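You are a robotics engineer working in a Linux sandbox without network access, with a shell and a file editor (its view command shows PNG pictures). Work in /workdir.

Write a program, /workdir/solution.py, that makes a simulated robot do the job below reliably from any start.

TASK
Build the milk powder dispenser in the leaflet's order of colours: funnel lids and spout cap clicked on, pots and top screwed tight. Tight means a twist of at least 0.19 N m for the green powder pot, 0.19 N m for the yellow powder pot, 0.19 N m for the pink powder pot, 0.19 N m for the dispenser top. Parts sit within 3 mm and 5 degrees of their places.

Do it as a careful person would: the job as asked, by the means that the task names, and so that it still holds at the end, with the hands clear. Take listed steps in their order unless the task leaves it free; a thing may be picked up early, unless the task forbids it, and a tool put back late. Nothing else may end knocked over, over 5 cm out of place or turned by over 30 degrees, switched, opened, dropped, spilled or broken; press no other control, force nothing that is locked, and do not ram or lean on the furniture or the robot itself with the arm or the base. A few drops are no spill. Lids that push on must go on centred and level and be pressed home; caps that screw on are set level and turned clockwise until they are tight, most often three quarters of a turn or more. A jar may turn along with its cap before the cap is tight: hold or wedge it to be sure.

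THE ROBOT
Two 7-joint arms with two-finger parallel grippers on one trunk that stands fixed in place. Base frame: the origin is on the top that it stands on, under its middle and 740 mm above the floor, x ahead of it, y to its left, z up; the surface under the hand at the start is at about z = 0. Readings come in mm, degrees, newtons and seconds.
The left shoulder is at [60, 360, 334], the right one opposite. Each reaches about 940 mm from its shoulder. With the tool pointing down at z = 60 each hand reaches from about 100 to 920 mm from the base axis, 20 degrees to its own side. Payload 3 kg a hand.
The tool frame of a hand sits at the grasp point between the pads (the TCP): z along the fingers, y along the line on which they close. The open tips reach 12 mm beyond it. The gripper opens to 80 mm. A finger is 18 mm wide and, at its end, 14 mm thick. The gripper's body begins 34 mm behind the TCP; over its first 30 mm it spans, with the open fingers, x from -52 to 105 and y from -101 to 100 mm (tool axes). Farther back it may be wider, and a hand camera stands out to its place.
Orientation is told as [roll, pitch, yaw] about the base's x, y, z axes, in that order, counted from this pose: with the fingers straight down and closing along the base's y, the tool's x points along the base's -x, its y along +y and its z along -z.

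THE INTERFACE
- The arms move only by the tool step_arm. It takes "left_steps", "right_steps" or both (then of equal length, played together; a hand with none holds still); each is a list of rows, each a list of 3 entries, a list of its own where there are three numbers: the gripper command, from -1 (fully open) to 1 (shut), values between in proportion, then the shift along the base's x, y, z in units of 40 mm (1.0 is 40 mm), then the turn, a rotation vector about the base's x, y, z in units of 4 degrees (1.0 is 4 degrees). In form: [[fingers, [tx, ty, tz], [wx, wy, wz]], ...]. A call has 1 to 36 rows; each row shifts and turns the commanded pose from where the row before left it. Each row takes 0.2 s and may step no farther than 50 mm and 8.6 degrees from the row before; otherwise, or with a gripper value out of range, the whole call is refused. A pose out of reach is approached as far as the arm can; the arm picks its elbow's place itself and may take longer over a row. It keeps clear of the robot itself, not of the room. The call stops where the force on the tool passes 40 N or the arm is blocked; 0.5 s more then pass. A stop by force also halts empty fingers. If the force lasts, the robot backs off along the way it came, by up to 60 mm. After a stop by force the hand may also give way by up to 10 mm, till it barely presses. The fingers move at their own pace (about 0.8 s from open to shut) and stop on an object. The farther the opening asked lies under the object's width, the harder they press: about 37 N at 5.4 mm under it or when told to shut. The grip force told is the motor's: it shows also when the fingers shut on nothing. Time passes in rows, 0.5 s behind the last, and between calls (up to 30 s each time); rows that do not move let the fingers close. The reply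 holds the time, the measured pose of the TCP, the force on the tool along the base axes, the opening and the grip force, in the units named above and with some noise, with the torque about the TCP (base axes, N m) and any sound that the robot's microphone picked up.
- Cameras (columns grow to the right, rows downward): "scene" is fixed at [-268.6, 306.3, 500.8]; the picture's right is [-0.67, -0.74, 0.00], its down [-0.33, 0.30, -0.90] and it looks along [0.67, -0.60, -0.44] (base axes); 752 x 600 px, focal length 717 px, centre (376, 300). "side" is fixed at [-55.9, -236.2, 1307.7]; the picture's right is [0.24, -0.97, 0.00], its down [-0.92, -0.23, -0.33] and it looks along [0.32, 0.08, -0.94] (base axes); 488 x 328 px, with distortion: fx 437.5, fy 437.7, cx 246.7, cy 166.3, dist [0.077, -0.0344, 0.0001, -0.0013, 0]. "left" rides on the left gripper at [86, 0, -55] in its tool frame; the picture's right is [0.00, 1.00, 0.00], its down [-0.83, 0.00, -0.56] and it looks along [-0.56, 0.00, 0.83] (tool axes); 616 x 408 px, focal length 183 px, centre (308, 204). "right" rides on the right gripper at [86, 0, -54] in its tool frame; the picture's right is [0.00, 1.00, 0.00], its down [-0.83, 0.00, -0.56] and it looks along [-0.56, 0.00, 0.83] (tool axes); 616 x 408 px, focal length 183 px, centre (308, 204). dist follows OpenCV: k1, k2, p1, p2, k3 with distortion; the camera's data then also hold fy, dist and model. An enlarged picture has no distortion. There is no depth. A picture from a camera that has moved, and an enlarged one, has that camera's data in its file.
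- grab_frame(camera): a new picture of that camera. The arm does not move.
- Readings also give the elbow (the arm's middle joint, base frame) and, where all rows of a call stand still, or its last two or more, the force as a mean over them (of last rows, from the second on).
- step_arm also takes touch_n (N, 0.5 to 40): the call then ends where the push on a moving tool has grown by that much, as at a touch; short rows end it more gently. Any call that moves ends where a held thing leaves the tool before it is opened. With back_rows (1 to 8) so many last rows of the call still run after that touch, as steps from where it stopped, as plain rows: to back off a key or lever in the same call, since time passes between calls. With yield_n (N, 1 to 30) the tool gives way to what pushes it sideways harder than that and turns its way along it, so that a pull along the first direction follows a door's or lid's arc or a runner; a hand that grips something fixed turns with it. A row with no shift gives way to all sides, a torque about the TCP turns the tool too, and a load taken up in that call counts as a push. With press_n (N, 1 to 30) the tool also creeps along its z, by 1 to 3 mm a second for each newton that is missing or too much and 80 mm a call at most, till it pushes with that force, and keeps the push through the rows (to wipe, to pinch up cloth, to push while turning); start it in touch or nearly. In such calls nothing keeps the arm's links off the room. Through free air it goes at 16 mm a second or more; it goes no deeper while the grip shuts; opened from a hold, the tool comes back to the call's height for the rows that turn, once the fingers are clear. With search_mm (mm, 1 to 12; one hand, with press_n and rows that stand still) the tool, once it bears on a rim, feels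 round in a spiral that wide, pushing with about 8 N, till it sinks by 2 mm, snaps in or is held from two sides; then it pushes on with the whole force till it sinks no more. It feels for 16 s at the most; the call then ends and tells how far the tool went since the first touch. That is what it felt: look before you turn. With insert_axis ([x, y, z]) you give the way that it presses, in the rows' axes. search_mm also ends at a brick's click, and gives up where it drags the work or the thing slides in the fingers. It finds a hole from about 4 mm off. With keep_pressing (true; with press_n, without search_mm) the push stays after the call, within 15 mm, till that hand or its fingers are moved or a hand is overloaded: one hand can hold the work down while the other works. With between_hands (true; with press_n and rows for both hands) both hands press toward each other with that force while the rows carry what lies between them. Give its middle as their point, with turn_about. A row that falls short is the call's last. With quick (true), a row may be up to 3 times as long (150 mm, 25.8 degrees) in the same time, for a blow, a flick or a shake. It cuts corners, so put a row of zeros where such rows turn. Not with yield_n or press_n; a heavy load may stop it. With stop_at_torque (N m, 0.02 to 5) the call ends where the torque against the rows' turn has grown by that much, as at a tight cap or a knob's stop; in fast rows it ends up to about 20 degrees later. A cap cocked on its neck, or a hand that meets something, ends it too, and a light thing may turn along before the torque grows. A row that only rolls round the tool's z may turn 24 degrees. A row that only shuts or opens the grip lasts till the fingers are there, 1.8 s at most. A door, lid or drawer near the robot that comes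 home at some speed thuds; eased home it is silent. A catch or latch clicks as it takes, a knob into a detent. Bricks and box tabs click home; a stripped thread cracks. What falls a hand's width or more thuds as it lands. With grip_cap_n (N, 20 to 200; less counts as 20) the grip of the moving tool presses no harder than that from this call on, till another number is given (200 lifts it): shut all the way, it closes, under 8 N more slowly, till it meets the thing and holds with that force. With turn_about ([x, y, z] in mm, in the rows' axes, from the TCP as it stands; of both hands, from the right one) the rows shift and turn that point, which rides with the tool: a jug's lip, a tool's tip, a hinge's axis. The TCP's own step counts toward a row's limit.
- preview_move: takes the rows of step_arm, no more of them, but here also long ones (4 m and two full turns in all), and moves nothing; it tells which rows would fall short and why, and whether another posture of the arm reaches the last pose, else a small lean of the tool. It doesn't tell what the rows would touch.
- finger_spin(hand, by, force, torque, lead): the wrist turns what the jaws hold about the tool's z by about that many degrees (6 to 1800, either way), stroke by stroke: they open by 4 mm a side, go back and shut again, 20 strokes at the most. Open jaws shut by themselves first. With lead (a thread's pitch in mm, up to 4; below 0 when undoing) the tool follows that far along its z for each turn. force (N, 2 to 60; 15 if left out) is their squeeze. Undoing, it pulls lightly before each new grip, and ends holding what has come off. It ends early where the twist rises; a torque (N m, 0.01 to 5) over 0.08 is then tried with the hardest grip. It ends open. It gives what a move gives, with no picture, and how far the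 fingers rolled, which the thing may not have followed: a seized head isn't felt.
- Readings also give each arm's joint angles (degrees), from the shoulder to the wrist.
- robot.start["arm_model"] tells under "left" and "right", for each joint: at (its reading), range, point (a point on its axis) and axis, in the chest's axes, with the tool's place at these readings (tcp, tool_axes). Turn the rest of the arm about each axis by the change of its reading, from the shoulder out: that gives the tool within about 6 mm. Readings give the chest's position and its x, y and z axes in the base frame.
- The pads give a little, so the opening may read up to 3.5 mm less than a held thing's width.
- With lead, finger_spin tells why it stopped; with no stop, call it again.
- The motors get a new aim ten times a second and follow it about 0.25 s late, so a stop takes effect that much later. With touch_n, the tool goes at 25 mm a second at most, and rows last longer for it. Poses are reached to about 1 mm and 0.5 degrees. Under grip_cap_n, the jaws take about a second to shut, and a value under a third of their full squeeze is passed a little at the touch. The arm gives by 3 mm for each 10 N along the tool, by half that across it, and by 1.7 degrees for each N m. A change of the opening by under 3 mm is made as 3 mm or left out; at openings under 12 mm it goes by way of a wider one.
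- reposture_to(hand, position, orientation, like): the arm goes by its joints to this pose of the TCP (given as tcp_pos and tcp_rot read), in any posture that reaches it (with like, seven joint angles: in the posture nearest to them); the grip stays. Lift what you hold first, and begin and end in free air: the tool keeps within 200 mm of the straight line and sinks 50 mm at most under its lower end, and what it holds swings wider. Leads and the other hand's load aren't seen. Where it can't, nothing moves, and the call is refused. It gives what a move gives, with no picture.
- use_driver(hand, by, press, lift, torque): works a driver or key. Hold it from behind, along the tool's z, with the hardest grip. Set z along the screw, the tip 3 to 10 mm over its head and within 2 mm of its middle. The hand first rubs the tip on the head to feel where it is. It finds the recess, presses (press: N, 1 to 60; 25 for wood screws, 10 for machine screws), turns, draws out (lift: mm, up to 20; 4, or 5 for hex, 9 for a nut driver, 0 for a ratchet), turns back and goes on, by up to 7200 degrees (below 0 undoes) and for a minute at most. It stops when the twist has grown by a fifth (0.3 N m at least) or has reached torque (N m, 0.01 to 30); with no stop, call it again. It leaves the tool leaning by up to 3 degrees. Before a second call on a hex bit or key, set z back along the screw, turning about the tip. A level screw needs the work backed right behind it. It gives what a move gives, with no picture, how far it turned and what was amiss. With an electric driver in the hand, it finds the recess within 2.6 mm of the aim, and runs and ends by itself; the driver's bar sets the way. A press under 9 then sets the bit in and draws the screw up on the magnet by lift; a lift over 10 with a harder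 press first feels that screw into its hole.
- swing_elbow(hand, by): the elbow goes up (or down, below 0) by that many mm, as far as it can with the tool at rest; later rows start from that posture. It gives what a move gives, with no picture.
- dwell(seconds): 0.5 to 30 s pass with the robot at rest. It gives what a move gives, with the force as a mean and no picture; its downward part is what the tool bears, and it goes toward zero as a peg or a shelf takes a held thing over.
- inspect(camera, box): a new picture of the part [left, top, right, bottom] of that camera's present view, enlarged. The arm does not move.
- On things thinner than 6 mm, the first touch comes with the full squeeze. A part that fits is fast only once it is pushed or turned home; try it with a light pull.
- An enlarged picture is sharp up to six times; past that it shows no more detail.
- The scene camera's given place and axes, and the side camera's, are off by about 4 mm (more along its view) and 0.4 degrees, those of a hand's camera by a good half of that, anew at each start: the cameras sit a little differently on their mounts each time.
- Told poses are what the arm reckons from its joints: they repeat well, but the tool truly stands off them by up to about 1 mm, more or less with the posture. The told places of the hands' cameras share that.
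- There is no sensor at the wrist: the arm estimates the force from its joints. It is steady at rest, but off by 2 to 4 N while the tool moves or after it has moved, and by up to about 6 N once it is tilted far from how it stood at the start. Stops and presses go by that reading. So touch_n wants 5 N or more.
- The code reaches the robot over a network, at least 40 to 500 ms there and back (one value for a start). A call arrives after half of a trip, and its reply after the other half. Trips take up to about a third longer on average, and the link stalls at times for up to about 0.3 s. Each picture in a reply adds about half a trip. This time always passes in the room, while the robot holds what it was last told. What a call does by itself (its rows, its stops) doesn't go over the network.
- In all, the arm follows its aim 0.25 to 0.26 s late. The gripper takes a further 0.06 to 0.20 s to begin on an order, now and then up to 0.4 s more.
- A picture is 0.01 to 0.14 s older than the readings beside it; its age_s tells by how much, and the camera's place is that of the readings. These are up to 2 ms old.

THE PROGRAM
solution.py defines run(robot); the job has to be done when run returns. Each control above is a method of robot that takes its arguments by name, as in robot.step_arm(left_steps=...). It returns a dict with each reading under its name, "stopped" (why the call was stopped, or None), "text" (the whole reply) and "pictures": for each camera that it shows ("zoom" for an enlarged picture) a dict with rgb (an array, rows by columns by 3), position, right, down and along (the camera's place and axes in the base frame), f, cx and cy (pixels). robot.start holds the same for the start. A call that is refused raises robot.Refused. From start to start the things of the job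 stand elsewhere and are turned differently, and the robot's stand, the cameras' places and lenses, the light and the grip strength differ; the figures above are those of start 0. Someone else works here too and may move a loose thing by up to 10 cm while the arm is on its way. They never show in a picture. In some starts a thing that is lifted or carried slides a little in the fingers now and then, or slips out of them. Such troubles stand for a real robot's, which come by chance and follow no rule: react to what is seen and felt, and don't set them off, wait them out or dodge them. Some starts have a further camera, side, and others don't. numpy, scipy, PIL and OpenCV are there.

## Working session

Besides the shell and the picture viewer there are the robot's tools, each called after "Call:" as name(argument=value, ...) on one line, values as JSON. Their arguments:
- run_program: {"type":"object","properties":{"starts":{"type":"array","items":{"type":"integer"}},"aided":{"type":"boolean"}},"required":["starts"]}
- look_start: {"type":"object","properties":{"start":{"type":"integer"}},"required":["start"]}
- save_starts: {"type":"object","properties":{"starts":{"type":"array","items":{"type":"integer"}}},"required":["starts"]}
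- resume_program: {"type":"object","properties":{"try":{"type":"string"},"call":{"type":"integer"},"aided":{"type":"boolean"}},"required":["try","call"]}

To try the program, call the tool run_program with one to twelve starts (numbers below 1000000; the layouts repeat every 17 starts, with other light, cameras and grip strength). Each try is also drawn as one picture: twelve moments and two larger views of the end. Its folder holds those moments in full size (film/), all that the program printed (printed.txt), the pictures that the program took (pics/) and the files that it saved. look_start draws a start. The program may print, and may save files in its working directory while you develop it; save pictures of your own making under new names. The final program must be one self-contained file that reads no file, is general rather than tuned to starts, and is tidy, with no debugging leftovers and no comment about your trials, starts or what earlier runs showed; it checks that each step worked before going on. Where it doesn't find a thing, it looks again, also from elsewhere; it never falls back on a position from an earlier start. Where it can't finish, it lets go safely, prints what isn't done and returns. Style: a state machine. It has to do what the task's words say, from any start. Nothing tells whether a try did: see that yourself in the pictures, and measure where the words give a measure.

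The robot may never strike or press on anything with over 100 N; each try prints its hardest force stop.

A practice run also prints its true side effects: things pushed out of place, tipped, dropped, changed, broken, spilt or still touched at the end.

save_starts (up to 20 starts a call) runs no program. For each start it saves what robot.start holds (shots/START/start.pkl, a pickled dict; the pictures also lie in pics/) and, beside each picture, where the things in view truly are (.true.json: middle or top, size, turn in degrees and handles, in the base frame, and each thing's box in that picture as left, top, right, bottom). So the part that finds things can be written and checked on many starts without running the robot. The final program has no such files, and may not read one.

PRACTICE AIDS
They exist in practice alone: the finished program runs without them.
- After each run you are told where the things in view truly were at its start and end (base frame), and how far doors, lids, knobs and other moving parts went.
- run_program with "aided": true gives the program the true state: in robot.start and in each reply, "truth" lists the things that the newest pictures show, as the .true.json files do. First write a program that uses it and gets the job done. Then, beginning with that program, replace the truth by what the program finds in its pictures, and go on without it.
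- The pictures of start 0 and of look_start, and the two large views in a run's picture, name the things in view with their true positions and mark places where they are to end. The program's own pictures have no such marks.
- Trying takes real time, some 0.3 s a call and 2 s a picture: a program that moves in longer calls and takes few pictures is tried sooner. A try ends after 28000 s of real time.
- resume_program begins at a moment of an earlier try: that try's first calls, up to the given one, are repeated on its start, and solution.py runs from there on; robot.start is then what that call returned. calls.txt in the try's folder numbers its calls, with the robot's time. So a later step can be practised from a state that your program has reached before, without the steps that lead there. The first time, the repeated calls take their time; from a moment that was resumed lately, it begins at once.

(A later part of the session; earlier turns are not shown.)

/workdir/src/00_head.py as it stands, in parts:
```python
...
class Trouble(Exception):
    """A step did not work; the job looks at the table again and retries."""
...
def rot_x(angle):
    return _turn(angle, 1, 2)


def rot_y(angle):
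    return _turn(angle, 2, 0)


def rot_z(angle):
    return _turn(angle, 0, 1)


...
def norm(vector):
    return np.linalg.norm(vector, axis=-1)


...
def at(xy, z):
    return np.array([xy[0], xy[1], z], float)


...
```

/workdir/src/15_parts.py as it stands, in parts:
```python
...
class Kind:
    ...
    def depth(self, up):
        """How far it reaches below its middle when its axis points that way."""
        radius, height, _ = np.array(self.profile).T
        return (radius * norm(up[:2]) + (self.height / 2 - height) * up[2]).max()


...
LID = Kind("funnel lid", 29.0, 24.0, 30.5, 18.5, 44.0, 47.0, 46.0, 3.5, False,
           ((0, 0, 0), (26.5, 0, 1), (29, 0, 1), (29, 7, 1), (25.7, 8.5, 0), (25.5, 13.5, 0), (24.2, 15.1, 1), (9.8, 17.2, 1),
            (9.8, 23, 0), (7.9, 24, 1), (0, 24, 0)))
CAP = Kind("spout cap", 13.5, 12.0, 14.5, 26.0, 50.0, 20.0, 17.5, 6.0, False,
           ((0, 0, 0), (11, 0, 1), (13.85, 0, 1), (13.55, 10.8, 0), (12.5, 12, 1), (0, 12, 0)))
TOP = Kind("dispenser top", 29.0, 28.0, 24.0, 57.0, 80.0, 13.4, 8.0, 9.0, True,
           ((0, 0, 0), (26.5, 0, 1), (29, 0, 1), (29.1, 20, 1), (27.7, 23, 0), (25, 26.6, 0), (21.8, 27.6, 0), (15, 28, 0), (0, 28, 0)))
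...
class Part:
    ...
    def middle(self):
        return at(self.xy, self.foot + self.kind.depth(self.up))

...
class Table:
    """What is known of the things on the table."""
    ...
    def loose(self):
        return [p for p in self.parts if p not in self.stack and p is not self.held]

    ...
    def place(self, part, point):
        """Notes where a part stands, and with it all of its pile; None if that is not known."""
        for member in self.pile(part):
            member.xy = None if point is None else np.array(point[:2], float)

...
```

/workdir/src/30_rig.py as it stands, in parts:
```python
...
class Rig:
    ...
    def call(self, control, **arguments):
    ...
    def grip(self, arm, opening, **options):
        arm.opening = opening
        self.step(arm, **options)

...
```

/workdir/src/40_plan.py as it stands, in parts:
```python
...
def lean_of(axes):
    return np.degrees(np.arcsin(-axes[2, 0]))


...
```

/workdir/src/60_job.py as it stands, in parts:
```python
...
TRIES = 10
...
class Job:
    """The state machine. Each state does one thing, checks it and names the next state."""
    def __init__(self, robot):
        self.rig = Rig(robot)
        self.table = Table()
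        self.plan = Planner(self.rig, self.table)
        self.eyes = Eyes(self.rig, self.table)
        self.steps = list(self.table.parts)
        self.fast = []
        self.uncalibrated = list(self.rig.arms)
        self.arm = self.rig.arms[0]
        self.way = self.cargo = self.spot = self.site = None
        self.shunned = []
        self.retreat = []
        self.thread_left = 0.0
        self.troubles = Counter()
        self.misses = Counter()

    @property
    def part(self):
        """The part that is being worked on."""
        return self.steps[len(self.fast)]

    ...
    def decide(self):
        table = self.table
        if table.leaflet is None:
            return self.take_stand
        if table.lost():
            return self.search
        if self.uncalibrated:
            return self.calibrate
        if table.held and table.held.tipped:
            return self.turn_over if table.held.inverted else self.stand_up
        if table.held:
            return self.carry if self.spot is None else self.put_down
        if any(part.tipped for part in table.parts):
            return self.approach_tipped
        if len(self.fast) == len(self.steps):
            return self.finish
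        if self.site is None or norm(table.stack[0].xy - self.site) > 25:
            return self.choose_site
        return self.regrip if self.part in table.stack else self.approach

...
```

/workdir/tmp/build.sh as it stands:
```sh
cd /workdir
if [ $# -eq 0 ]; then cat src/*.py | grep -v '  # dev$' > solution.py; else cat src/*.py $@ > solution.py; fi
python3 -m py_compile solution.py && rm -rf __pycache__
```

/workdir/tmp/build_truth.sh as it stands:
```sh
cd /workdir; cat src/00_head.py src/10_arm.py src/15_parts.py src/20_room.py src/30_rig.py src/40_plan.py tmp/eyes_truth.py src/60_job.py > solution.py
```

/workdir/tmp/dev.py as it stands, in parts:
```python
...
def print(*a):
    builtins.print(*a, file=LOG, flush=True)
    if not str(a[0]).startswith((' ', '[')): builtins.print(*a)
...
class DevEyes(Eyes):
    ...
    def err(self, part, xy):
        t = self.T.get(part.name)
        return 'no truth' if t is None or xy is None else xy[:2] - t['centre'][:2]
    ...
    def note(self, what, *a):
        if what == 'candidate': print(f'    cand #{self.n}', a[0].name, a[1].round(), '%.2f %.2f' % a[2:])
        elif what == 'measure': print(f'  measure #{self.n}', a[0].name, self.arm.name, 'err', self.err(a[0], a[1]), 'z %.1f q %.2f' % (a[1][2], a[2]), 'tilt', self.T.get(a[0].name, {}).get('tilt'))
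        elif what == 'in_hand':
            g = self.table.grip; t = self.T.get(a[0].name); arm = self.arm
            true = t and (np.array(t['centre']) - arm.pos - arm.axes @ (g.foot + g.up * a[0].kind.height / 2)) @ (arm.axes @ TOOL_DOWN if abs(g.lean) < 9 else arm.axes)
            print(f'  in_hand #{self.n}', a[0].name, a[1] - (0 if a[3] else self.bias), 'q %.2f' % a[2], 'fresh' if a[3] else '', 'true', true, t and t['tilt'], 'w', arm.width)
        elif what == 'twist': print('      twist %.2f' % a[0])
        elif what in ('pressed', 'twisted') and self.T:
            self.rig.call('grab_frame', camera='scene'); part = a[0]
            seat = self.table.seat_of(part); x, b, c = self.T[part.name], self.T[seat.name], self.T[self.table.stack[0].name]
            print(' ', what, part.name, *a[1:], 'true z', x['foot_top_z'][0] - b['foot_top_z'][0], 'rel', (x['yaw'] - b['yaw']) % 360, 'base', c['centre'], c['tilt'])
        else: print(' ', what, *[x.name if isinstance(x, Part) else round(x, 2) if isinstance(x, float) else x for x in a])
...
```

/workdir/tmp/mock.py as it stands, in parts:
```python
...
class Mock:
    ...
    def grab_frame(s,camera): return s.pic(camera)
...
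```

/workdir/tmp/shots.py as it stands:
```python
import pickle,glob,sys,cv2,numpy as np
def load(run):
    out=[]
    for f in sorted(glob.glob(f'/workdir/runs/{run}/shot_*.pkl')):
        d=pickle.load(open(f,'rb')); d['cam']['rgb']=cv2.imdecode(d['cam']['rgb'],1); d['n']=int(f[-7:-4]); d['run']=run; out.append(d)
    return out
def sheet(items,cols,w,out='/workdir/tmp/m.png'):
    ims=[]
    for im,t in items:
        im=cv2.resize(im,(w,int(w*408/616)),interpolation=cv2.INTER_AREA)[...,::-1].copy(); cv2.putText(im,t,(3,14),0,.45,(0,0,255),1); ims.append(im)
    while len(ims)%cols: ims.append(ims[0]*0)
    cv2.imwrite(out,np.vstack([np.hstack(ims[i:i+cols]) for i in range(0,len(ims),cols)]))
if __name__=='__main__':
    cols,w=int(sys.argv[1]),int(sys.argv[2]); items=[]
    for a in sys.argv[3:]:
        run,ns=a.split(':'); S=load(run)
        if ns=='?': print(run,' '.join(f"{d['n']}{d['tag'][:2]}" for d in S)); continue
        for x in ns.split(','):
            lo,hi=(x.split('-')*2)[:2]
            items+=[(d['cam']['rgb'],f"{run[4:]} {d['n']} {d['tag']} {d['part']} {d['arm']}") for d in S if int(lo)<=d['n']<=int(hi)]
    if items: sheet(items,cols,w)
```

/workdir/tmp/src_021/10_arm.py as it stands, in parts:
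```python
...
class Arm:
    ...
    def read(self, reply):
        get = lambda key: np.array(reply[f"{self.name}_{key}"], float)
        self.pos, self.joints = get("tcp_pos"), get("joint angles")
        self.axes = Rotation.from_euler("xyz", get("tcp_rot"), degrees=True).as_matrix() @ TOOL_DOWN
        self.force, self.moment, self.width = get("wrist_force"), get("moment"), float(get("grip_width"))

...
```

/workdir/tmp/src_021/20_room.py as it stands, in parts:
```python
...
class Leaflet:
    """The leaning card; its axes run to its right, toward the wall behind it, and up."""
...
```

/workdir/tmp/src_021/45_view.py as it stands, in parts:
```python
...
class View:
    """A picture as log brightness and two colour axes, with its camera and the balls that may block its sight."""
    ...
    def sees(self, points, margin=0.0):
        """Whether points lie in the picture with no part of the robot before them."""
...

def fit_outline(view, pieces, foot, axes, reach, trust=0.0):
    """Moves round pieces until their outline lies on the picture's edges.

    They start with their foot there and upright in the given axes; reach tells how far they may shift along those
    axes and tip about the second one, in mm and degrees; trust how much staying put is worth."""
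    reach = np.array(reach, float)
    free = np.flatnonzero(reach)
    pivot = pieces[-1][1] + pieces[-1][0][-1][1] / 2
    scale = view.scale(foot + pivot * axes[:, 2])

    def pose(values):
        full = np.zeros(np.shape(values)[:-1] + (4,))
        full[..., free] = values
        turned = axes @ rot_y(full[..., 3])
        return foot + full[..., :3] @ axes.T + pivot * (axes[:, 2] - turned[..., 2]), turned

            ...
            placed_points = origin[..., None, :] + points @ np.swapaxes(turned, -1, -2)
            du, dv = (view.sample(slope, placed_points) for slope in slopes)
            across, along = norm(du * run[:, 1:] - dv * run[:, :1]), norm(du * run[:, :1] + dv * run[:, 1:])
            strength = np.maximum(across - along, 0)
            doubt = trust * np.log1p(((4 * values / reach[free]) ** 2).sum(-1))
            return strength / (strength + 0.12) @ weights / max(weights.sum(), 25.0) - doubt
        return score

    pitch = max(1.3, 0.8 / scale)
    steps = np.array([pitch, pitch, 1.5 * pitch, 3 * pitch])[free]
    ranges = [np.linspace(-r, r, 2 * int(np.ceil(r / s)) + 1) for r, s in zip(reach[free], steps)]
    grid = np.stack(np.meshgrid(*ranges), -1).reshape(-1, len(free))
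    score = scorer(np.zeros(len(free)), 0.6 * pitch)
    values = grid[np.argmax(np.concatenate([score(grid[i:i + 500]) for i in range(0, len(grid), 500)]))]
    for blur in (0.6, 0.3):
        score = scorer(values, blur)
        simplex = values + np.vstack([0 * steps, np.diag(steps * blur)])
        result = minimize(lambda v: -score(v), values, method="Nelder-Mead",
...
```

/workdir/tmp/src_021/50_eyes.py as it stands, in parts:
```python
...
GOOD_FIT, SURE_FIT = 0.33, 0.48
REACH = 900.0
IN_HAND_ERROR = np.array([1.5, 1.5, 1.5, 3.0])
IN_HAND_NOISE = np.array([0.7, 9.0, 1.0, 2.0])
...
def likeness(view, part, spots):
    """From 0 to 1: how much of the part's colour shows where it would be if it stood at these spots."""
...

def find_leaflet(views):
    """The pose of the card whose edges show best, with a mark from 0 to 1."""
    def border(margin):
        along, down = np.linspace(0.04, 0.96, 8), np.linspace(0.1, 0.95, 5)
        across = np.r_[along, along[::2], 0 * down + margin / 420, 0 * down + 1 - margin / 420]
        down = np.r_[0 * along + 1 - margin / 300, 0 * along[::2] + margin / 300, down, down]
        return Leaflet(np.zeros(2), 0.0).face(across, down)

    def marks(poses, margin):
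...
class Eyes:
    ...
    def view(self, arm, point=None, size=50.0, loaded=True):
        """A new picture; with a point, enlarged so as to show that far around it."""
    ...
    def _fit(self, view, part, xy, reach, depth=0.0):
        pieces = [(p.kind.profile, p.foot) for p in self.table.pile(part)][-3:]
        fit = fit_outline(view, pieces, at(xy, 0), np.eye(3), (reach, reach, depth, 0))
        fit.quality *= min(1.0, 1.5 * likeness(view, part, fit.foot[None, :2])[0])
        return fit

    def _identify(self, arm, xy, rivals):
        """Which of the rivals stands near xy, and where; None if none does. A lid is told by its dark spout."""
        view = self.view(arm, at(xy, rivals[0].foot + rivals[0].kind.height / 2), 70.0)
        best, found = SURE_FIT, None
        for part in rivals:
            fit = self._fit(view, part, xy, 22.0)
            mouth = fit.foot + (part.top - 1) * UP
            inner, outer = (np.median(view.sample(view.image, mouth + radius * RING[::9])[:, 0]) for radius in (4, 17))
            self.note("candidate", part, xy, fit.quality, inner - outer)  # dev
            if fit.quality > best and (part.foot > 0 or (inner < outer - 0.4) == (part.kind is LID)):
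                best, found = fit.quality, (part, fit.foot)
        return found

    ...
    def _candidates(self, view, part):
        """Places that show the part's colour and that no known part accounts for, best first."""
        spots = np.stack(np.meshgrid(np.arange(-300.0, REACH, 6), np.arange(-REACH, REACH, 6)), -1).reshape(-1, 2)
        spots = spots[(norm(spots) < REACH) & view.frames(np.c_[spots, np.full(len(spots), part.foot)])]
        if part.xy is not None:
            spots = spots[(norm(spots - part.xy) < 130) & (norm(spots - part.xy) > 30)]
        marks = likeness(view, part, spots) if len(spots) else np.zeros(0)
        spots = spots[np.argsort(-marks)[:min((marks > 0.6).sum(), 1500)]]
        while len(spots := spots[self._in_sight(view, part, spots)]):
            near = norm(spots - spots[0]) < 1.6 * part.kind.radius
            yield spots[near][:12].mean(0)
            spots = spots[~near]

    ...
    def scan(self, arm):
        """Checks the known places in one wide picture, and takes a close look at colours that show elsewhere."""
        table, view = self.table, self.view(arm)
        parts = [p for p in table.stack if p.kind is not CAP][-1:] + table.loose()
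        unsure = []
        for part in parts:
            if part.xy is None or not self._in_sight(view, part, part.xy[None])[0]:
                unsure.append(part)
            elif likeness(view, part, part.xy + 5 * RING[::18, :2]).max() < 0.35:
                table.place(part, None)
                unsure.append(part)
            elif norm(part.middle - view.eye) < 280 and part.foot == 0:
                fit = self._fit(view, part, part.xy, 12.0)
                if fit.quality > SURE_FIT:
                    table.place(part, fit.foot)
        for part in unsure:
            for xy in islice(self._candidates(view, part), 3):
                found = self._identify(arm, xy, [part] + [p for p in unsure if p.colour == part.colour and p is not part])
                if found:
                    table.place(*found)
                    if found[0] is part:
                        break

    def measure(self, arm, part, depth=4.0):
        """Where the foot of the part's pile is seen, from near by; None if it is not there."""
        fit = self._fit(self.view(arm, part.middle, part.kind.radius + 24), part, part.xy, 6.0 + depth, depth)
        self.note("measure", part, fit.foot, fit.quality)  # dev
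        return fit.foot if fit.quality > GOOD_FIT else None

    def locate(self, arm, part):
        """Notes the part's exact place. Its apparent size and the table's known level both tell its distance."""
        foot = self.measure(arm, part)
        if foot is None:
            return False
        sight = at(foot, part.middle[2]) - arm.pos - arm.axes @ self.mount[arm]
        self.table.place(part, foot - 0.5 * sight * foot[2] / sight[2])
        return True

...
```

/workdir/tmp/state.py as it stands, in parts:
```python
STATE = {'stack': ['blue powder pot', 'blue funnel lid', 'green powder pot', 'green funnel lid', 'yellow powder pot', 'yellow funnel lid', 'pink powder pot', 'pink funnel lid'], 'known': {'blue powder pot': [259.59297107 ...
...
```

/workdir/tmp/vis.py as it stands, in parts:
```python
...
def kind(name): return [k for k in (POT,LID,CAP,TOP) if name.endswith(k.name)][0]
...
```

Call:
run_program(starts=[0,2,4], aided=true)

```text
start 0: the program ran to its end; ended at 402 s after 267 calls; force stops 0; side effects: none; picture: runs/025_start0/film.png
truly, at the start (base frame, mm): blue powder pot middle [484.0, -239.0, 26.0], turned 4.0 degrees; blue funnel lid middle [213.0, 66.0, 12.0], turned -110.0 degrees; green powder pot middle [513.0, -356.0, 26.0], turned 35.0 degrees; green funnel lid middle [256.0, -172.0, 12.0], turned 108.0 degrees; yellow powder pot middle [170.0, -89.0, 26.0], turned -77.0 degrees; yellow funnel lid middle [423.0, -136.0, 12.0], turned 23.0 degrees; pink powder pot middle [336.0, -23.0, 26.0], turned -119.0 degrees; pink funnel lid middle [370.0, -408.0, 12.0], turned -148.0 degrees; spout cap middle [278.0, -360.0, 6.0], turned 124.0 degrees; dispenser top middle [312.0, -276.0, 14.0], turned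 163.0 degrees; dispenser leaflet middle [505.0, 90.0, 133.0], turned -49.0 degrees
truly, at the end (base frame, mm): blue powder pot middle [478.0, -223.0, 26.0], turned 179.0 degrees; blue funnel lid middle [213.0, 66.0, 12.0], turned -110.0 degrees; green powder pot middle [514.0, -318.0, 29.0], turned 177.0 degrees; green funnel lid middle [258.0, -276.0, 12.0], turned -116.0 degrees; yellow powder pot middle [169.0, -88.0, 26.0], turned -77.0 degrees; yellow funnel lid middle [389.0, -94.0, 12.0], turned 23.0 degrees; pink powder pot middle [233.0, -112.0, 28.0], turned -164.0 degrees; pink funnel lid middle [373.0, -409.0, 12.0], turned -148.0 degrees; spout cap middle [311.0, -447.0, 6.0], turned -36.0 degrees; dispenser top middle [324.0, -254.0, 14.0], turned 27.0 degrees; dispenser leaflet middle [505.0, 90.0, 133.0], turned -49.0 degrees
dropped spout cap 30.0 180
dropped dispenser top 0.0 180
dropped blue powder pot 30.0 180
dropped yellow funnel lid 30.0 180
dropped green funnel lid 30.0 0
dropped green funnel lid 30.0 180
dropped green powder pot 30.0 90
dropped pink powder pot 30.0 90

start 2: the program ran to its end; ended at 485 s after 305 calls; force stops 0; side effects: none; picture: runs/025_start2/film.png
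truly, at the start (base frame, mm): blue powder pot middle [154.0, -219.0, 26.0], turned 64.0 degrees; blue funnel lid middle [273.0, 65.0, 12.0], turned -50.0 degrees; green powder pot middle [476.0, -384.0, 26.0], turned -157.0 degrees; green funnel lid middle [262.0, -280.0, 12.0], turned -165.0 degrees; yellow powder pot middle [156.0, -10.0, 26.0], turned 64.0 degrees; yellow funnel lid middle [230.0, -173.0, 12.0], turned 56.0 degrees; pink powder pot middle [320.0, -66.0, 26.0], turned -3.0 degrees; pink funnel lid middle [436.0, -252.0, 12.0], turned -172.0 degrees; spout cap middle [73.0, -157.0, 6.0], turned -119.0 degrees; dispenser top middle [318.0, -213.0, 14.0], turned 46.0 degrees; dispenser leaflet middle [592.0, 16.0, 133.0], turned -54.0 degrees
truly, at the end (base frame, mm): blue powder pot middle [151.0, -161.0, 26.0], turned 55.0 degrees; blue funnel lid middle [209.0, -41.0, 12.0], turned -73.0 degrees; green powder pot middle [548.0, -172.0, 26.0], turned -75.0 degrees; green funnel lid middle [273.0, -307.0, 12.0], turned 54.0 degrees; yellow powder pot middle [143.0, -19.0, 26.0], turned -115.0 degrees; yellow funnel lid middle [228.0, -172.0, 12.0], turned 58.0 degrees; pink powder pot middle [320.0, -66.0, 26.0], turned -3.0 degrees; pink funnel lid middle [434.0, -251.0, 12.0], turned -171.0 degrees; spout cap middle [465.0, -174.0, 6.0], turned 71.0 degrees; dispenser top middle [296.0, -202.0, 14.0], turned -78.0 degrees; dispenser leaflet middle [592.0, 16.0, 133.0], turned -54.0 degrees
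dropped spout cap 30.0 0
dropped spout cap 30.0 180
dropped dispenser top 0.0 180
dropped blue powder pot 30.0 180
dropped blue funnel lid 30.0 180
dropped green funnel lid 30.0 180
dropped green powder pot 30.0 0
dropped green powder pot 30.0 0
dropped yellow powder pot 0.0 0
dropped yellow powder pot 0.0 0

start 4: the program ran to its end; ended at 402 s after 252 calls; force stops 0; side effects: none; picture: runs/025_start4/film.png
truly, at the start (base frame, mm): blue powder pot middle [41.0, -168.0, 26.0], turned 31.0 degrees; blue funnel lid middle [332.0, -184.0, 12.0], turned -180.0 degrees; green powder pot middle [290.0, -345.0, 26.0], turned -118.0 degrees; green funnel lid middle [130.0, -45.0, 12.0], turned 75.0 degrees; yellow powder pot middle [207.0, 217.0, 26.0], turned -27.0 degrees; yellow funnel lid middle [528.0, 117.0, 12.0], turned 130.0 degrees; pink powder pot middle [309.0, -97.0, 26.0], turned 115.0 degrees; pink funnel lid middle [231.0, -232.0, 12.0], turned -124.0 degrees; spout cap middle [415.0, -194.0, 6.0], turned -113.0 degrees; dispenser top middle [175.0, 49.0, 14.0], turned 106.0 degrees; dispenser leaflet middle [587.0, -245.0, 133.0], turned -87.0 degrees
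truly, at the end (base frame, mm): blue powder pot middle [90.0, -235.0, 26.0], turned -158.0 degrees; blue funnel lid middle [332.0, -184.0, 12.0], turned -180.0 degrees; green powder pot middle [275.0, -382.0, 29.0], turned -30.0 degrees; green funnel lid middle [130.0, -45.0, 12.0], turned 75.0 degrees; yellow powder pot middle [179.0, 239.0, 29.0], turned 61.0 degrees; yellow funnel lid middle [519.0, 129.0, 12.0], turned -139.0 degrees; pink powder pot middle [309.0, -97.0, 26.0], turned 115.0 degrees; pink funnel lid middle [231.0, -229.0, 12.0], turned -46.0 degrees; spout cap middle [417.0, -263.0, 6.0], turned -78.0 degrees; dispenser top middle [172.0, 93.0, 14.0], turned 159.0 degrees; dispenser leaflet middle [587.0, -245.0, 133.0], turned -87.0 degrees
dropped spout cap 30.0 180
dropped dispenser top 30.0 180
dropped yellow funnel lid 0.0 180
dropped yellow powder pot 30.0 90
dropped blue powder pot 0.0 0
trouble blue powder pot there is no free way for the arm
dropped pink funnel lid 30.0 180
dropped green powder pot 30.0 90
trouble there is no free way for the arm
trouble there is no free way for the arm
```

```bash
cd /workdir/tmp; cat > tset.py <<'EOF'
from shots import *
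def samples(runs=('025_start0','025_start2','025_start4')):
    out=[]
    for run in runs:
        for d in load(run):
            if d['tag'] in('far','near'):
                n=min((n for n in d['truth'] if 'leaflet' not in n),key=lambda n:np.linalg.norm(np.array(d['truth'][n]['centre'][:2])-d['point'][:2]))
                d['name']=n; d['t']=d['truth'][n]; out.append(d)
    return out
if __name__=='__main__':
    S=samples(); print(len(S))
    S=[d for d in S if d['tag']=='near']
    def crop(d): return d['cam']['rgb']
    sheet([(crop(d),f"{d['run'][9:]} {d['n']} {d['t']['tilt']}") for d in S[::1][:36]],6,260)
EOF
python3 tset.py
```

```text
97
```

View /workdir/tmp/m.png

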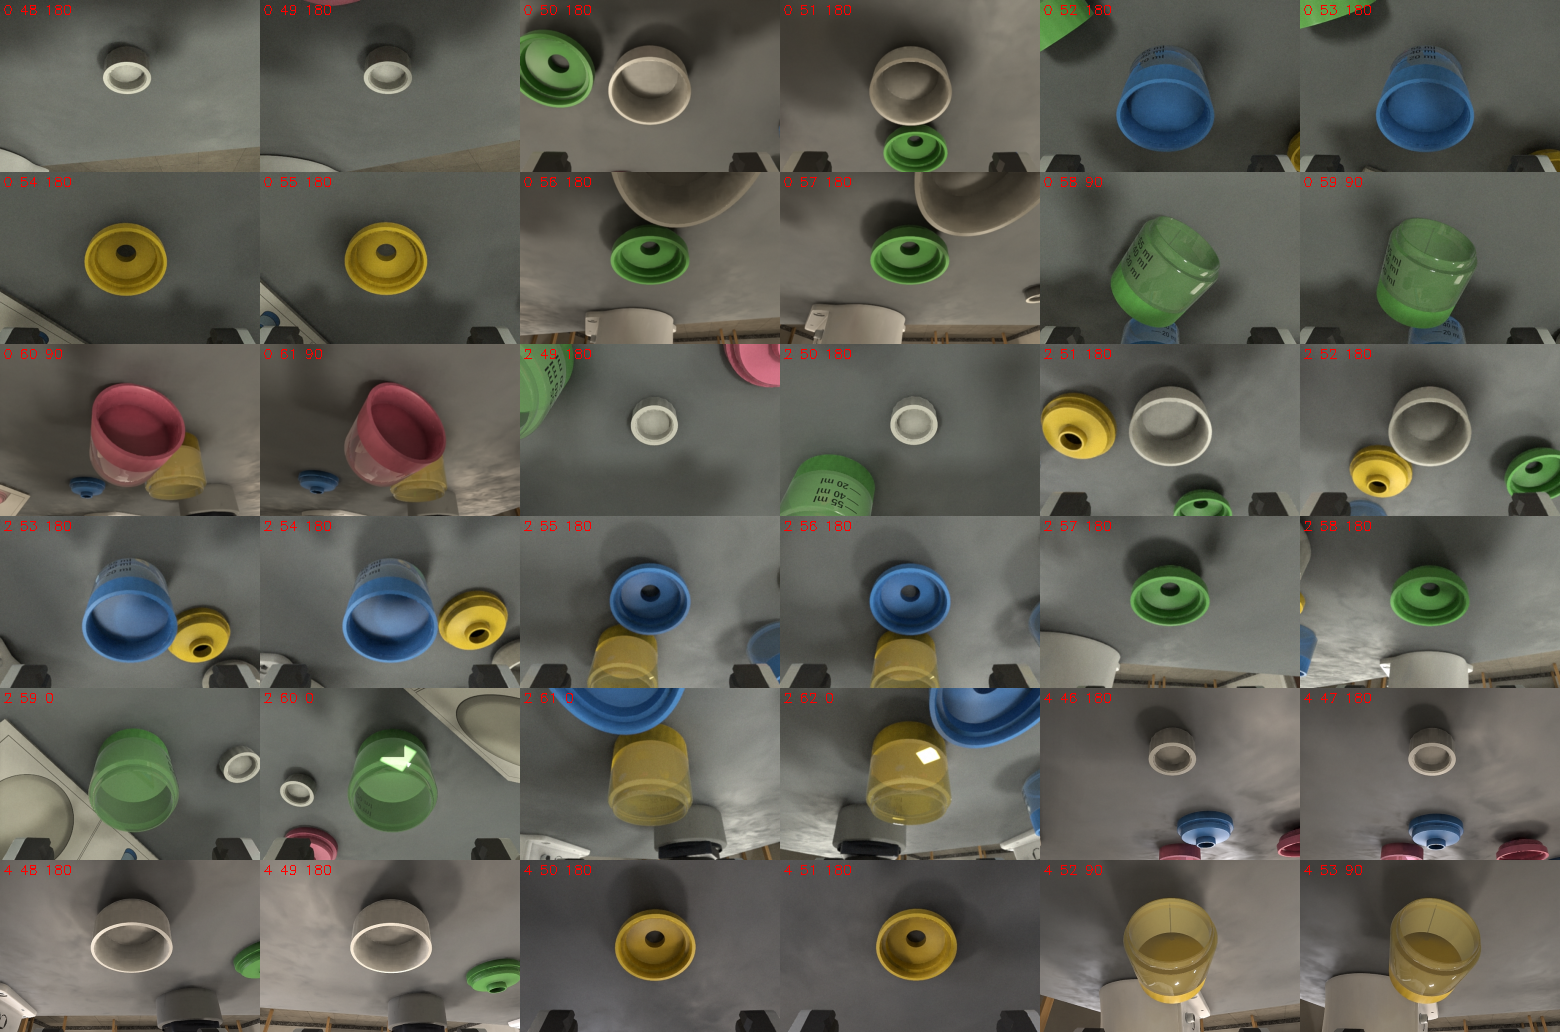

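```bash
cd /workdir; python3 - <<'EOF'
import sys; sys.path.insert(0,'tmp'); from sub import sub
f='45_view.py'
sub(f,'''    axes and tip about the second one, in mm and degrees; trust how much staying put is worth."""''','''    axes and tip about the second and the first, in mm and degrees; trust how much staying put is worth."""''')
sub(f,"np.shape(values)[:-1] + (4,))","np.shape(values)[:-1] + (5,))")
sub(f,"turned = axes @ rot_y(full[..., 3])","turned = axes @ rot_y(full[..., 3]) @ rot_x(full[..., 4])")
sub(f,"pitch = max(1.3, 0.8 / scale)","pitch = max(pitch, 0.8 / scale)")
sub(f,"reach, trust=0.0):","reach, trust=0.0, pitch=1.3):")
sub(f,"1.5 * pitch, 3 * pitch])","1.5 * pitch, 3 * pitch, 3 * pitch])")
EOF
cat > tmp/t3.py <<'EOF'
import sys,glob,warnings,time,pickle; sys.path.insert(0,'/workdir/tmp'); warnings.simplefilter('ignore')
from tset import *
exec(''.join(open(f).read() for f in sorted(glob.glob('/workdir/src/*.py'))))
np.set_printoptions(precision=2,suppress=True,linewidth=200)
by={p.name:p for p in Table().parts}
def hyps(view,kind,xy,reach):
    def one(axes,r,pitch=1.3):
        foot=at(xy,kind.depth(axes[:,2]))-axes[:,2]*kind.height/2
        return fit_outline(view,[(kind.profile,0.0)],foot,axes,r,pitch=pitch)
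    out=[one(np.eye(3),(reach,reach,0,0)),one(rot_x(180.),(reach,reach,0,0))]
    if kind is not LID:
        out.append(max((one(rot_z(h)@rot_x(90.),(reach,0,reach,15),2.0) for h in range(0,360,30)),key=lambda f:f.quality))
    return out
if __name__=='__main__':
    S=samples(); rnd=np.random.default_rng(0)
    for run in ('021_start44','021_start49','021_start57','021_start50'):
        ex=[]
        for d in load(run):
            if d['tag'] in('_identify','measure'):
                n=min((n for n in d['truth'] if 'leaflet' not in n),key=lambda n:np.linalg.norm(np.array(d['truth'][n]['centre'])-d['point']))
                d['name']=n; d['t']=d['truth'][n]
                if np.linalg.norm(np.array(d['t']['centre'])-d['point'])<25 and d['t']['centre'][2]<30 and (n not in d['stack'] or len(d['stack'])==1): ex.append(d)
        S+=[d for d in ex if by[d['name']].kind in (CAP,TOP)][:6]+[d for d in ex if d['t']['tilt']>30][:5]+[ex[i] for i in rnd.permutation(len(ex))[:10]]
    k=int(sys.argv[1]); R=[]
    for d in S[k::2]:
        v=View(d['cam'],d['eye'],d['blockers']); kind=by[d['name']].kind; t0=time.time()
        xy=np.array(d['t']['centre'][:2])+rnd.normal(size=2)*4
        F=hyps(v,kind,xy,16.0)
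        R.append(dict(d=d,F=[(f.foot,f.up,f.quality) for f in F],t=time.time()-t0))
    pickle.dump(R,open(f'/tmp/h{k}.pkl','wb'))
EOF
export OPENBLAS_NUM_THREADS=1; time (python3 tmp/t3.py 0 & python3 tmp/t3.py 1; wait)
cat > tmp/t4.py <<'EOF'
import pickle,numpy as np,collections
R=pickle.load(open('/tmp/h0.pkl','rb'))+pickle.load(open('/tmp/h1.pkl','rb')); G=collections.defaultdict(list)
for r in R:
    d=r['d']; c=0 if d['t']['tilt']<30 else 2 if d['t']['tilt']<120 else 1; q=np.array([f[2] for f in r['F']])
    f=r['F'][c]; H=d['t']['size'][2]; e=np.linalg.norm((f[0]+f[1]*H/2-d['t']['centre'])[:2])
    G[d['name'].split()[-1],('up','inv','side')[c],'far' if d['tag'] in('far','_identify') else 'near'].append('%d/%+d/%d'%(100*q[c],100*(q[c]-np.delete(q,c).max()),e))
for k in sorted(G): print(*k,' '.join(G[k]))
print(max(r['t'] for r in R))
EOF
python3 tmp/t4.py
```

```text
cap inv far 81/+9/3 64/+2/4 72/+4/3 0/+0/10 76/+2/6 73/+0/4 63/+3/3 75/+2/3 71/+6/0
cap inv near 50/+5/2 69/+2/2 64/+3/2 55/+8/3 71/+0/2 65/+4/2
cap up far 80/+21/1 78/+18/1 80/+21/3 79/+21/3 78/+19/4 62/+19/1
cap up near 72/+26/1 72/+26/1 77/+26/0
lid inv far 76/+26/1 80/+21/2 74/+18/2 80/+30/3 74/+22/3 76/+18/3 2/-29/23 81/+26/7 80/+31/9 82/+31/3 66/+15/1 61/+7/1 70/+14/2 61/+8/2 66/+16/1 68/+15/2 71/+14/2 70/+14/2 78/+26/1 77/+21/3 80/+17/2 77/+28/3 77/+28/1 73/+21/3 0/+0/21 81/+28/2 67/+13/4 66/+16/1 67/+16/2 70/+14/2 68/+17/1
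lid inv near 72/+32/3 69/+28/2 73/+29/0 65/+23/0 79/+35/4 74/+39/3 70/+30/4 70/+28/2 74/+30/0 63/+24/0 79/+31/3 76/+38/3
lid up far 69/+4/7
lid up near 62/+28/4 69/+33/3 74/+41/3 70/+34/3 59/+19/5
pot inv far 68/+16/2 72/+19/3 67/+14/2 72/+17/2 68/+12/3
pot inv near 46/+10/5 64/+16/0 49/+11/3 63/+16/0
pot side far 61/+28/0 64/+34/3 60/+35/1 61/+28/3 69/+29/0 59/+35/2 70/+29/2 67/+38/2 69/+29/0 68/+30/0 52/+27/2 58/+32/3 66/+32/3 56/+34/1 67/+40/7 61/+34/9 69/+35/4 63/+38/0 67/+37/2 70/+37/2 69/+34/3 67/+37/2 70/+29/1 68/+29/0 69/+35/2
pot side near 40/+13/3 64/+38/1 55/+26/3 63/+38/1 40/+14/3 64/+36/1 50/+25/2 47/+25/1
pot up far 67/+4/1 54/+13/0 66/+7/2 63/+10/2 59/+9/2 52/+6/3 65/+11/3 64/+14/2 60/+6/4
pot up near 53/+21/2 51/+17/0 50/+5/2 66/+29/0 61/+28/0 63/+29/0 49/+17/2 51/+17/0 64/+28/0 49/+6/2 66/+30/0 61/+27/1 62/+28/0 64/+25/0 64/+30/2
top inv far 81/+0/2 79/+0/4 80/+0/2 76/+9/1 81/+1/3 81/+1/1 83/+1/7 83/+0/3
top inv near 77/+17/2 73/+10/0 60/+4/1 74/+9/2 74/+13/0 56/-2/2
top up far 78/+16/0 81/+23/4 81/+26/3 78/+16/0 81/+26/3 72/+22/1
top up near 65/+37/1 46/+19/1
1.4587323665618896
real	1m13.820s
user	2m15.422s
sys	0m1.084s
```

```bash
cd /workdir; python3 - <<'EOF'
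import sys; sys.path.insert(0,'tmp'); from sub import sub
f='50_eyes.py'
sub(f,'''def find_leaflet(views):''','''def fit_fallen(view, part, xy, reach):
    """The best fit among the ways in which a part can lie; its foot is the point of the table under the middle."""
    kind = part.kind

    def lying(axes, xy, reach, pitch=1.3):
        half = axes[:, 2] * kind.height / 2
        fit = fit_outline(view, [(kind.profile, 0.0)], at(xy, kind.depth(axes[:, 2])) - half, axes, reach, pitch=pitch)
        return replace(fit, foot=at(fit.foot + fit.up * kind.height / 2, 0))

    upright, inverted = (lying(axes, xy, (reach, reach, 0, 0)) for axes in (np.eye(3), rot_x(180.0)))
    inverted.quality += CLOSED_TOP_HANDICAP * (kind in (CAP, TOP))
    if kind is LID:
        leaning = lying(rot_x(180.0), inverted.foot, (6, 6, 0, 30, 30), 2.0)
        others = [leaning] * int(leaning.up[2] > -0.98)
    else:
        others = [lying(rot_z(heading) @ rot_x(90.0), xy, (reach, 0, reach, 15), 2.0) for heading in range(0, 360, 30)]
    return max(upright, inverted, *others, key=lambda fit: fit.quality)


def find_leaflet(views):''')
sub(f,'''REACH = 900.0
''','''CLOSED_TOP_HANDICAP = 0.09
REACH = 900.0
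''')
sub(f,'''        """Which of the rivals stands near xy, and where; None if none does. A lid is told by its dark spout."""''',
'''        """Which of the rivals is near xy, with its fit; None if none is. An upright lid is told by its dark spout."""''')
sub(f,'''            fit = self._fit(view, part, xy, 22.0)
''','''            fit = fit_fallen(view, part, xy, 22.0) if part.fallen else self._fit(view, part, xy, 22.0)
''')
sub(f,'''            if fit.quality > best and (part.foot > 0 or (inner < outer - 0.4) == (part.kind is LID)):
                best, found = fit.quality, (part, fit.foot)''','''            if fit.quality > best and (part.foot > 0 or fit.up[2] < 0.5 or (inner < outer - 0.4) == (part.kind is LID)):
                best, found = fit.quality, (part, fit)''')
sub(f,'''inner - outer)  # dev''','''inner - outer, fit.up[2])  # dev''')
sub(f,"min((marks > 0.6).sum(), 1500)","min((marks > (0.35 if part.fallen else 0.6)).sum(), 1500)")
sub(f,'''        parts = [p for p in table.stack if p.kind is not CAP][-1:] + table.loose()
        unsure = []
''','''        parts = [p for p in table.stack if p.kind is not CAP][-1:] + table.loose()
        parts, unsure = [p for p in parts if p.xy is None or not p.fallen], []
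''')
sub(f,'''                    table.place(*found)
                    if found[0] is part:
                        break''','''                    seen, fit = found
                    table.place(seen, fit.foot)
                    seen.up = fit.up
                    if seen is part:
                        break''')
sub(f,'''        foot = self.measure(arm, part)
        if foot is None:
            return False
''','''        if part.fallen:
            fit = fit_fallen(self.view(arm, part.middle, part.kind.radius + 34), part, part.xy, 14.0)
            self.note("lies", part, fit.up, fit.quality, self.err(part, fit.foot), self.T.get(part.name, {}).get("tilt"))  # dev
            part.xy, part.up = fit.foot[:2], fit.up
            if part.tipped or fit.quality < GOOD_FIT:
                return fit.quality > GOOD_FIT
            part.fallen = False
        foot = self.measure(arm, part)
        if foot is None:
            return False
''')
f='60_job.py'
sub(f,'''        table = self.table
        if table.leaflet is None:
            return self.take_stand
''','''        table = self.table
        self.rounds[len(self.fast)] += 1
        if self.rounds[len(self.fast)] > 8 * TRIES:
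            raise Trouble("the work does not get on")
        if table.leaflet is None:
            return self.take_stand
''')
sub(f,'''        self.troubles = Counter()
        self.misses = Counter()
''','''        self.rounds, self.troubles, self.misses = Counter(), Counter(), Counter()
''')
s=open('tmp/dev.py').read().replace("'%.2f %.2f' % a[2:]","'%.2f %.2f %.2f' % a[2:]"); open('tmp/dev.py','w').write(s)
EOF
cat > tmp/t5.py <<'EOF'
exec(open('/workdir/tmp/t3.py').read().split("if __name__")[0])
for run in ('025_start0','025_start2','025_start4'):
    S=load(run)
    for d in S:
        if d['tag']=='run':
            v=View(d['cam'],d['eye'],d['blockers']); T=S[-1]['truth']; o=[]
            for n,t in T.items():
                if n in by and t['tilt']>30 and v.sees(np.array([t['centre']]))[0]:
                    g=np.array(t['centre'][:2])+np.stack(np.meshgrid(*[np.arange(-12,13,6)]*2),-1).reshape(-1,2); o.append('%s %.2f'%(n[:3]+n[-3:],likeness(v,by[n],g).max()))
            print(run,d['n'],o)
for d in [d for d in samples() if 'lid' in d['name']][::3]+[dict(d,name='blue funnel lid',t=d['truth']['blue funnel lid']) for d in load('021_start50') if d['n'] in (35,37,39,41)]:
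    t0=time.time(); f=fit_fallen(View(d['cam'],d['eye'],d['blockers']),by[d['name']],np.array(d['t']['centre'][:2])+3,20.); print(d['t']['tilt'],f.up,'%.2f %.1fs'%(f.quality,time.time()-t0),end='; ')
EOF
python3 tmp/t5.py
```

```text
025_start0 24 ['blupot 1.00', 'grepot 0.98', 'grelid 1.00', 'yellid 1.00', 'pinpot 1.00', 'spocap 1.00', 'distop 0.75']
025_start0 32 ['blupot 1.00', 'grepot 1.00', 'grelid 1.00', 'yellid 1.00', 'pinpot 1.00', 'spocap 0.81', 'distop 0.63']
025_start0 40 ['blupot 1.00', 'grepot 1.00', 'grelid 1.00', 'yellid 1.00', 'pinpot 0.99', 'spocap 0.78', 'distop 0.51']
025_start2 27 ['blulid 1.00', 'grelid 1.00', 'spocap 1.00', 'distop 0.79']
025_start2 33 ['blupot 1.00', 'blulid 1.00', 'grelid 1.00', 'spocap 0.96', 'distop 0.73']
025_start2 41 ['blupot 1.00', 'blulid 1.00', 'grelid 1.00', 'spocap 0.96', 'distop 0.66']
025_start4 26 ['grepot 1.00']
025_start4 31 ['grepot 0.98', 'yelpot 1.00', 'yellid 1.00', 'pinlid 1.00', 'spocap 0.93', 'distop 0.52']
025_start4 38 ['grepot 0.95', 'yelpot 1.00', 'yellid 1.00', 'pinlid 1.00', 'spocap 0.94', 'distop 0.43']
180 [ 0. -0. -1.] 0.78 0.3s; 180 [ 0. -0. -1.] 0.78 0.3s; 180 [ 0. -0. -1.] 0.70 0.3s; 180 [ 0. -0. -1.] 0.70 0.3s; 180 [ 0. -0. -1.] 0.78 0.3s; 180 [ 0. -0. -1.] 0.74 0.3s; 180 [ 0. -0. -1.] 0.65 0.3s; 180 [0. 0. 1.] 0.32 0.1s; 180 [ 0. -0. -1.] 0.82 0.3s; 180 [ 0. -0. -1.] 0.79 0.3s; 168 [ 0.1   0.2  -0.97] 0.80 0.3s; 168 [ 0. -0. -1.] 0.67 0.3s; 168 [ 0. -0. -1.] 0.61 0.3s; 168 [ 0.08  0.21 -0.98] 0.79 0.3s; 
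```

```bash
cd /workdir; python3 - <<'EOF'
import sys; sys.path.insert(0,'tmp'); from sub import sub
f='50_eyes.py'
sub(f,'''    inverted.quality += CLOSED_TOP_HANDICAP * (kind in (CAP, TOP))
''','')
sub(f,'''    return max(upright, inverted, *others, key=lambda fit: fit.quality)''','''    handicap = 0.09 * (kind in (CAP, TOP))
    return max(upright, inverted, *others, key=lambda fit: fit.quality + handicap * (fit is inverted))''')
sub(f,'''CLOSED_TOP_HANDICAP = 0.09
''','')
sub(f,'''    """The best fit among the ways in which a part can lie; its foot is the point of the table under the middle."""''',
'''    """The best fit among the ways in which a part can lie; its foot is the point of the table under the middle.

    A part with a closed top shows its upright outline also when upside down, so that one has to win clearly."""''')
EOF
cat > tmp/e17.py <<'EOF'

def run(robot):
    for h in ('left', 'right'):
        if h not in robot.start['pictures']: robot.start['pictures'][h] = robot.grab_frame(camera=h)['pictures'][h]
    job = Job(robot); t = job.table
    t.leaflet = Leaflet(np.array(STATE['leaflet'][0]), STATE['leaflet'][1]); t.stack, job.fast = job.steps[:1], job.steps[:1]
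    job.rig.call('grab_frame', camera='scene'); job.uncalibrated = []
    for a in job.rig.arms: job.rig.grip(a, 80.0)
    for p in t.parts: p.fallen = job.eyes.T.get(p.name, {'tilt': 99})['tilt'] > 30
    go = job.go
    def spy(ways):
        arm = go(ways); print(f'[{job.eyes.calls}] {traceback.extract_stack(limit=2)[0].name} {job.cargo and job.cargo.name} {arm.name} score {job.way.score:.0f} lean {lean_of(job.way.axes):.0f} {arm.pos.round()}'); return arm
    job.go = spy; job.take_stand = job.decide; job.choose_site = job.approach = lambda: None
    job.run(); job.rig.call('grab_frame', camera='scene')
    print([(p.name, job.eyes.T[p.name]['tilt']) for p in t.parts if job.eyes.T[p.name]['tilt']])
EOF
python3 tmp/mk_resume.py 025_start0 50; sh tmp/build.sh tmp/dev.py tmp/state.py tmp/e17.py
```

```text
call 231 ['blue powder pot'] None
```

Call:
resume_program(try="025_start0", call=267, aided=true)

```text
start 0: the program ran to its end; ended at 679 s after 154 calls; force stops 0; side effects: none; picture: runs/026_start0/film.png
truly, at the start (base frame, mm): blue powder pot middle [484.0, -239.0, 26.0], turned 4.0 degrees; blue funnel lid middle [213.0, 66.0, 12.0], turned -110.0 degrees; green powder pot middle [513.0, -356.0, 26.0], turned 35.0 degrees; green funnel lid middle [256.0, -172.0, 12.0], turned 108.0 degrees; yellow powder pot middle [170.0, -89.0, 26.0], turned -77.0 degrees; yellow funnel lid middle [423.0, -136.0, 12.0], turned 23.0 degrees; pink powder pot middle [336.0, -23.0, 26.0], turned -119.0 degrees; pink funnel lid middle [370.0, -408.0, 12.0], turned -148.0 degrees; spout cap middle [278.0, -360.0, 6.0], turned 124.0 degrees; dispenser top middle [312.0, -276.0, 14.0], turned 163.0 degrees; dispenser leaflet middle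 [505.0, 90.0, 133.0], turned -49.0 degrees
truly, at the end (base frame, mm): blue powder pot middle [322.0, -159.0, 26.0], turned 166.0 degrees; blue funnel lid middle [213.0, 66.0, 12.0], turned -110.0 degrees; green powder pot middle [480.0, -314.0, 26.0], turned -67.0 degrees; green funnel lid middle [396.0, 3.0, 12.0], turned 117.0 degrees; yellow powder pot middle [169.0, -88.0, 26.0], turned -77.0 degrees; yellow funnel lid middle [389.0, -94.0, 12.0], turned 23.0 degrees; pink powder pot middle [233.0, -112.0, 28.0], turned -164.0 degrees; pink funnel lid middle [373.0, -409.0, 12.0], turned -148.0 degrees; spout cap middle [311.0, -447.0, 6.0], turned -36.0 degrees; dispenser top middle [324.0, -254.0, 14.0], turned 27.0 degrees; dispenser leaflet middle [509.0, 92.0, 133.0], turned -49.0 degrees
turn_over: the right fingers shut to 0.0 mm, not 18.5
turn_over: the right hand was stopped: stopped in row 1 (right hand): the held thing left the tool; the commanded pose is now the measured one
turn_over: the green funnel lid is not in the fingers as it was
turn_over: the green funnel lid is not in the fingers as it was
turn_over: the green funnel lid is not in the fingers as it was
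solution.py:731: RuntimeWarning: invalid value encountered in arcsin
  return np.degrees(np.arcsin(-axes[2, 0]))
turn_over: the green funnel lid is not in the fingers as it was
turn_over: the green funnel lid is not in the fingers as it was
turn_over: the green funnel lid is not in the fingers as it was
turn_over: the green funnel lid is not in the fingers as it was
turn_over: the green funnel lid is not in the fingers as it was
turn_over: the green funnel lid is not in the fingers as it was
Not done: blue funnel lid, green powder pot, green funnel lid, yellow powder pot, yellow funnel lid, pink powder pot, pink funnel lid, spout cap, dispenser top
```

```bash
cd /workdir; grep -v "cand #" runs/026_start0/log.txt | cut -c1-200 | head -64; ls runs/026_start0/shot_* | tail -1
```

```text
[9] search None right score 17 lean -0 [ 400. -330.  480.]
  scan #1 right blupot [2. 0.] blulid [-0.  3.] grepot [1. 0.] grelid [-0.  0.] yellid [1. 1.] pinpot [0. 1.] pinlid [ 0. -1.] spocap [ 0. -1.] distop [0. 1.]
[23] search None left score 17 lean -0 [350.  90. 480.]
  scan #13 left yelpot [-0.  1.]
[27] go_empty blue powder pot right score 20 lean -0 [ 480. -223.   98.]
  scan #15 right pinlid [-0. -5.]
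  lies blue powder pot [ 0. -0. -1.] 0.54 [ 2.92 -0.99] 180
  in_hand #17 blue powder pot [ 1.14 -0.57 -3.22 -0.16] q 0.69  true [ 3.03 -0.6   0.01] 180 w 57.2
[39] turn_over blue powder pot right score 9 lean -45 [ 300. -130.  200.]
  in_hand #18 blue powder pot [-0.01 -0.33 -0.06 -0.17] q 0.68  true [ 0.91 -0.24  3.28] 90 w 57.1
[55] put_down blue powder pot left score 14 lean 0 [ 320. -160.   96.]
  in_hand #19 blue powder pot [0.04 1.37 2.35 0.28] q 0.52  true [-0.77  1.09  2.48] 0 w 57.1
[64] go_empty green powder pot right score 17 lean 30 [ 513. -349.   97.]
  scan #20 right
  lies green powder pot [-0.14 -0.99  0.  ] 0.43 [0.71 3.47] 90
  in_hand #22 green powder pot [  4.05  -2.46   3.87 -11.39] q 0.41  true [ 3.03 -0.49 -1.64] 90 w 57.2
[79] stand_up green powder pot right score 5 lean -60 [ 480. -425.   90.]
  in_hand #23 green powder pot [-1.37 -1.51 -1.77  0.49] q 0.38  true [ 1.32 -0.96  4.73] 1 w 57.3
   TRUTH MOVED green powder pot [479.0, -312.0, 36.0] [480.0, -314.0, 26.0] 0
[86] search green powder pot right score 19 lean -0 [ 400. -330.  480.]
  scan #24 right grepot [1. 1.]
[90] go_empty green funnel lid left score 20 lean -0 [ 258. -276.   88.]
  scan #26 left pinlid [-1. -1.]
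  lies green funnel lid [ 0. -0. -1.] 0.7 [-0.1  -0.47] 180
  in_hand #28 green funnel lid [-5.96  0.02  5.13 -1.77] q 0.49  true [ 0.4  -0.26 -0.  ] 180 w 52.2
[101] turn_over green funnel lid left score 7 lean 90 [400.  -1. 200.]
  in_hand #29 green funnel lid [-0.85 -0.48  0.04 -2.87] q 0.55  true [ 5.37 -0.09 -4.96] 90 w 52.0
turn_over: the right fingers shut to 0.0 mm, not 18.5
[112] turn_over green funnel lid left score 16 lean 90 [400.  -0. 200.]
  in_hand #30 green funnel lid [-0.13 -0.09 -0.21 -0.15] q 0.60  true [ 6.17 -0.49 -4.72] 90 w 52.0
   call 117 step_arm ['stopped in row 1 (right hand): the held thing left the tool; the commanded pose is now the measured one']
turn_over: the right hand was stopped: stopped in row 1 (right hand): the held thing left the tool; the commanded pose is now the measured one
[124] turn_over green funnel lid left score 16 lean 90 [400.  -0. 200.]
turn_over: the green funnel lid is not in the fingers as it was
[127] turn_over green funnel lid left score 16 lean 90 [400.  -1. 200.]
turn_over: the green funnel lid is not in the fingers as it was
[130] turn_over green funnel lid left score 16 lean 90 [400.   0. 200.]
turn_over: the green funnel lid is not in the fingers as it was
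[133] turn_over green funnel lid left score 16 lean 90 [400.  -0. 200.]
turn_over: the green funnel lid is not in the fingers as it was
[136] turn_over green funnel lid left score 16 lean 90 [400.   0. 200.]
turn_over: the green funnel lid is not in the fingers as it was
[139] turn_over green funnel lid left score 16 lean 90 [400.  -0. 200.]
turn_over: the green funnel lid is not in the fingers as it was
[142] turn_over green funnel lid left score 16 lean 90 [400.   0. 200.]
turn_over: the green funnel lid is not in the fingers as it was
[145] turn_over green funnel lid left score 16 lean 90 [400.  -0. 199.]
turn_over: the green funnel lid is not in the fingers as it was
[148] turn_over green funnel lid left score 16 lean 90 [400.  -1. 199.]
turn_over: the green funnel lid is not in the fingers as it was
   TRUTH MOVED green funnel lid [411.0, -12.0, 113.0] [396.0, 3.0, 12.0] 0
Not done: blue funnel lid, green powder pot, green funnel lid, yellow powder pot, yellow funnel lid, pink powder pot, pink funnel lid, spout cap, dispenser top
[('yellow funnel lid', 180), ('pink powder pot', 90), ('spout cap', 180), ('dispenser top', 180)]
runs/026_start0/shot_030.pkl
```

```bash
cd /workdir/tmp; python3 shots.py 3 420 026_start0:17,22,27-30
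```

```text
(no output)
```

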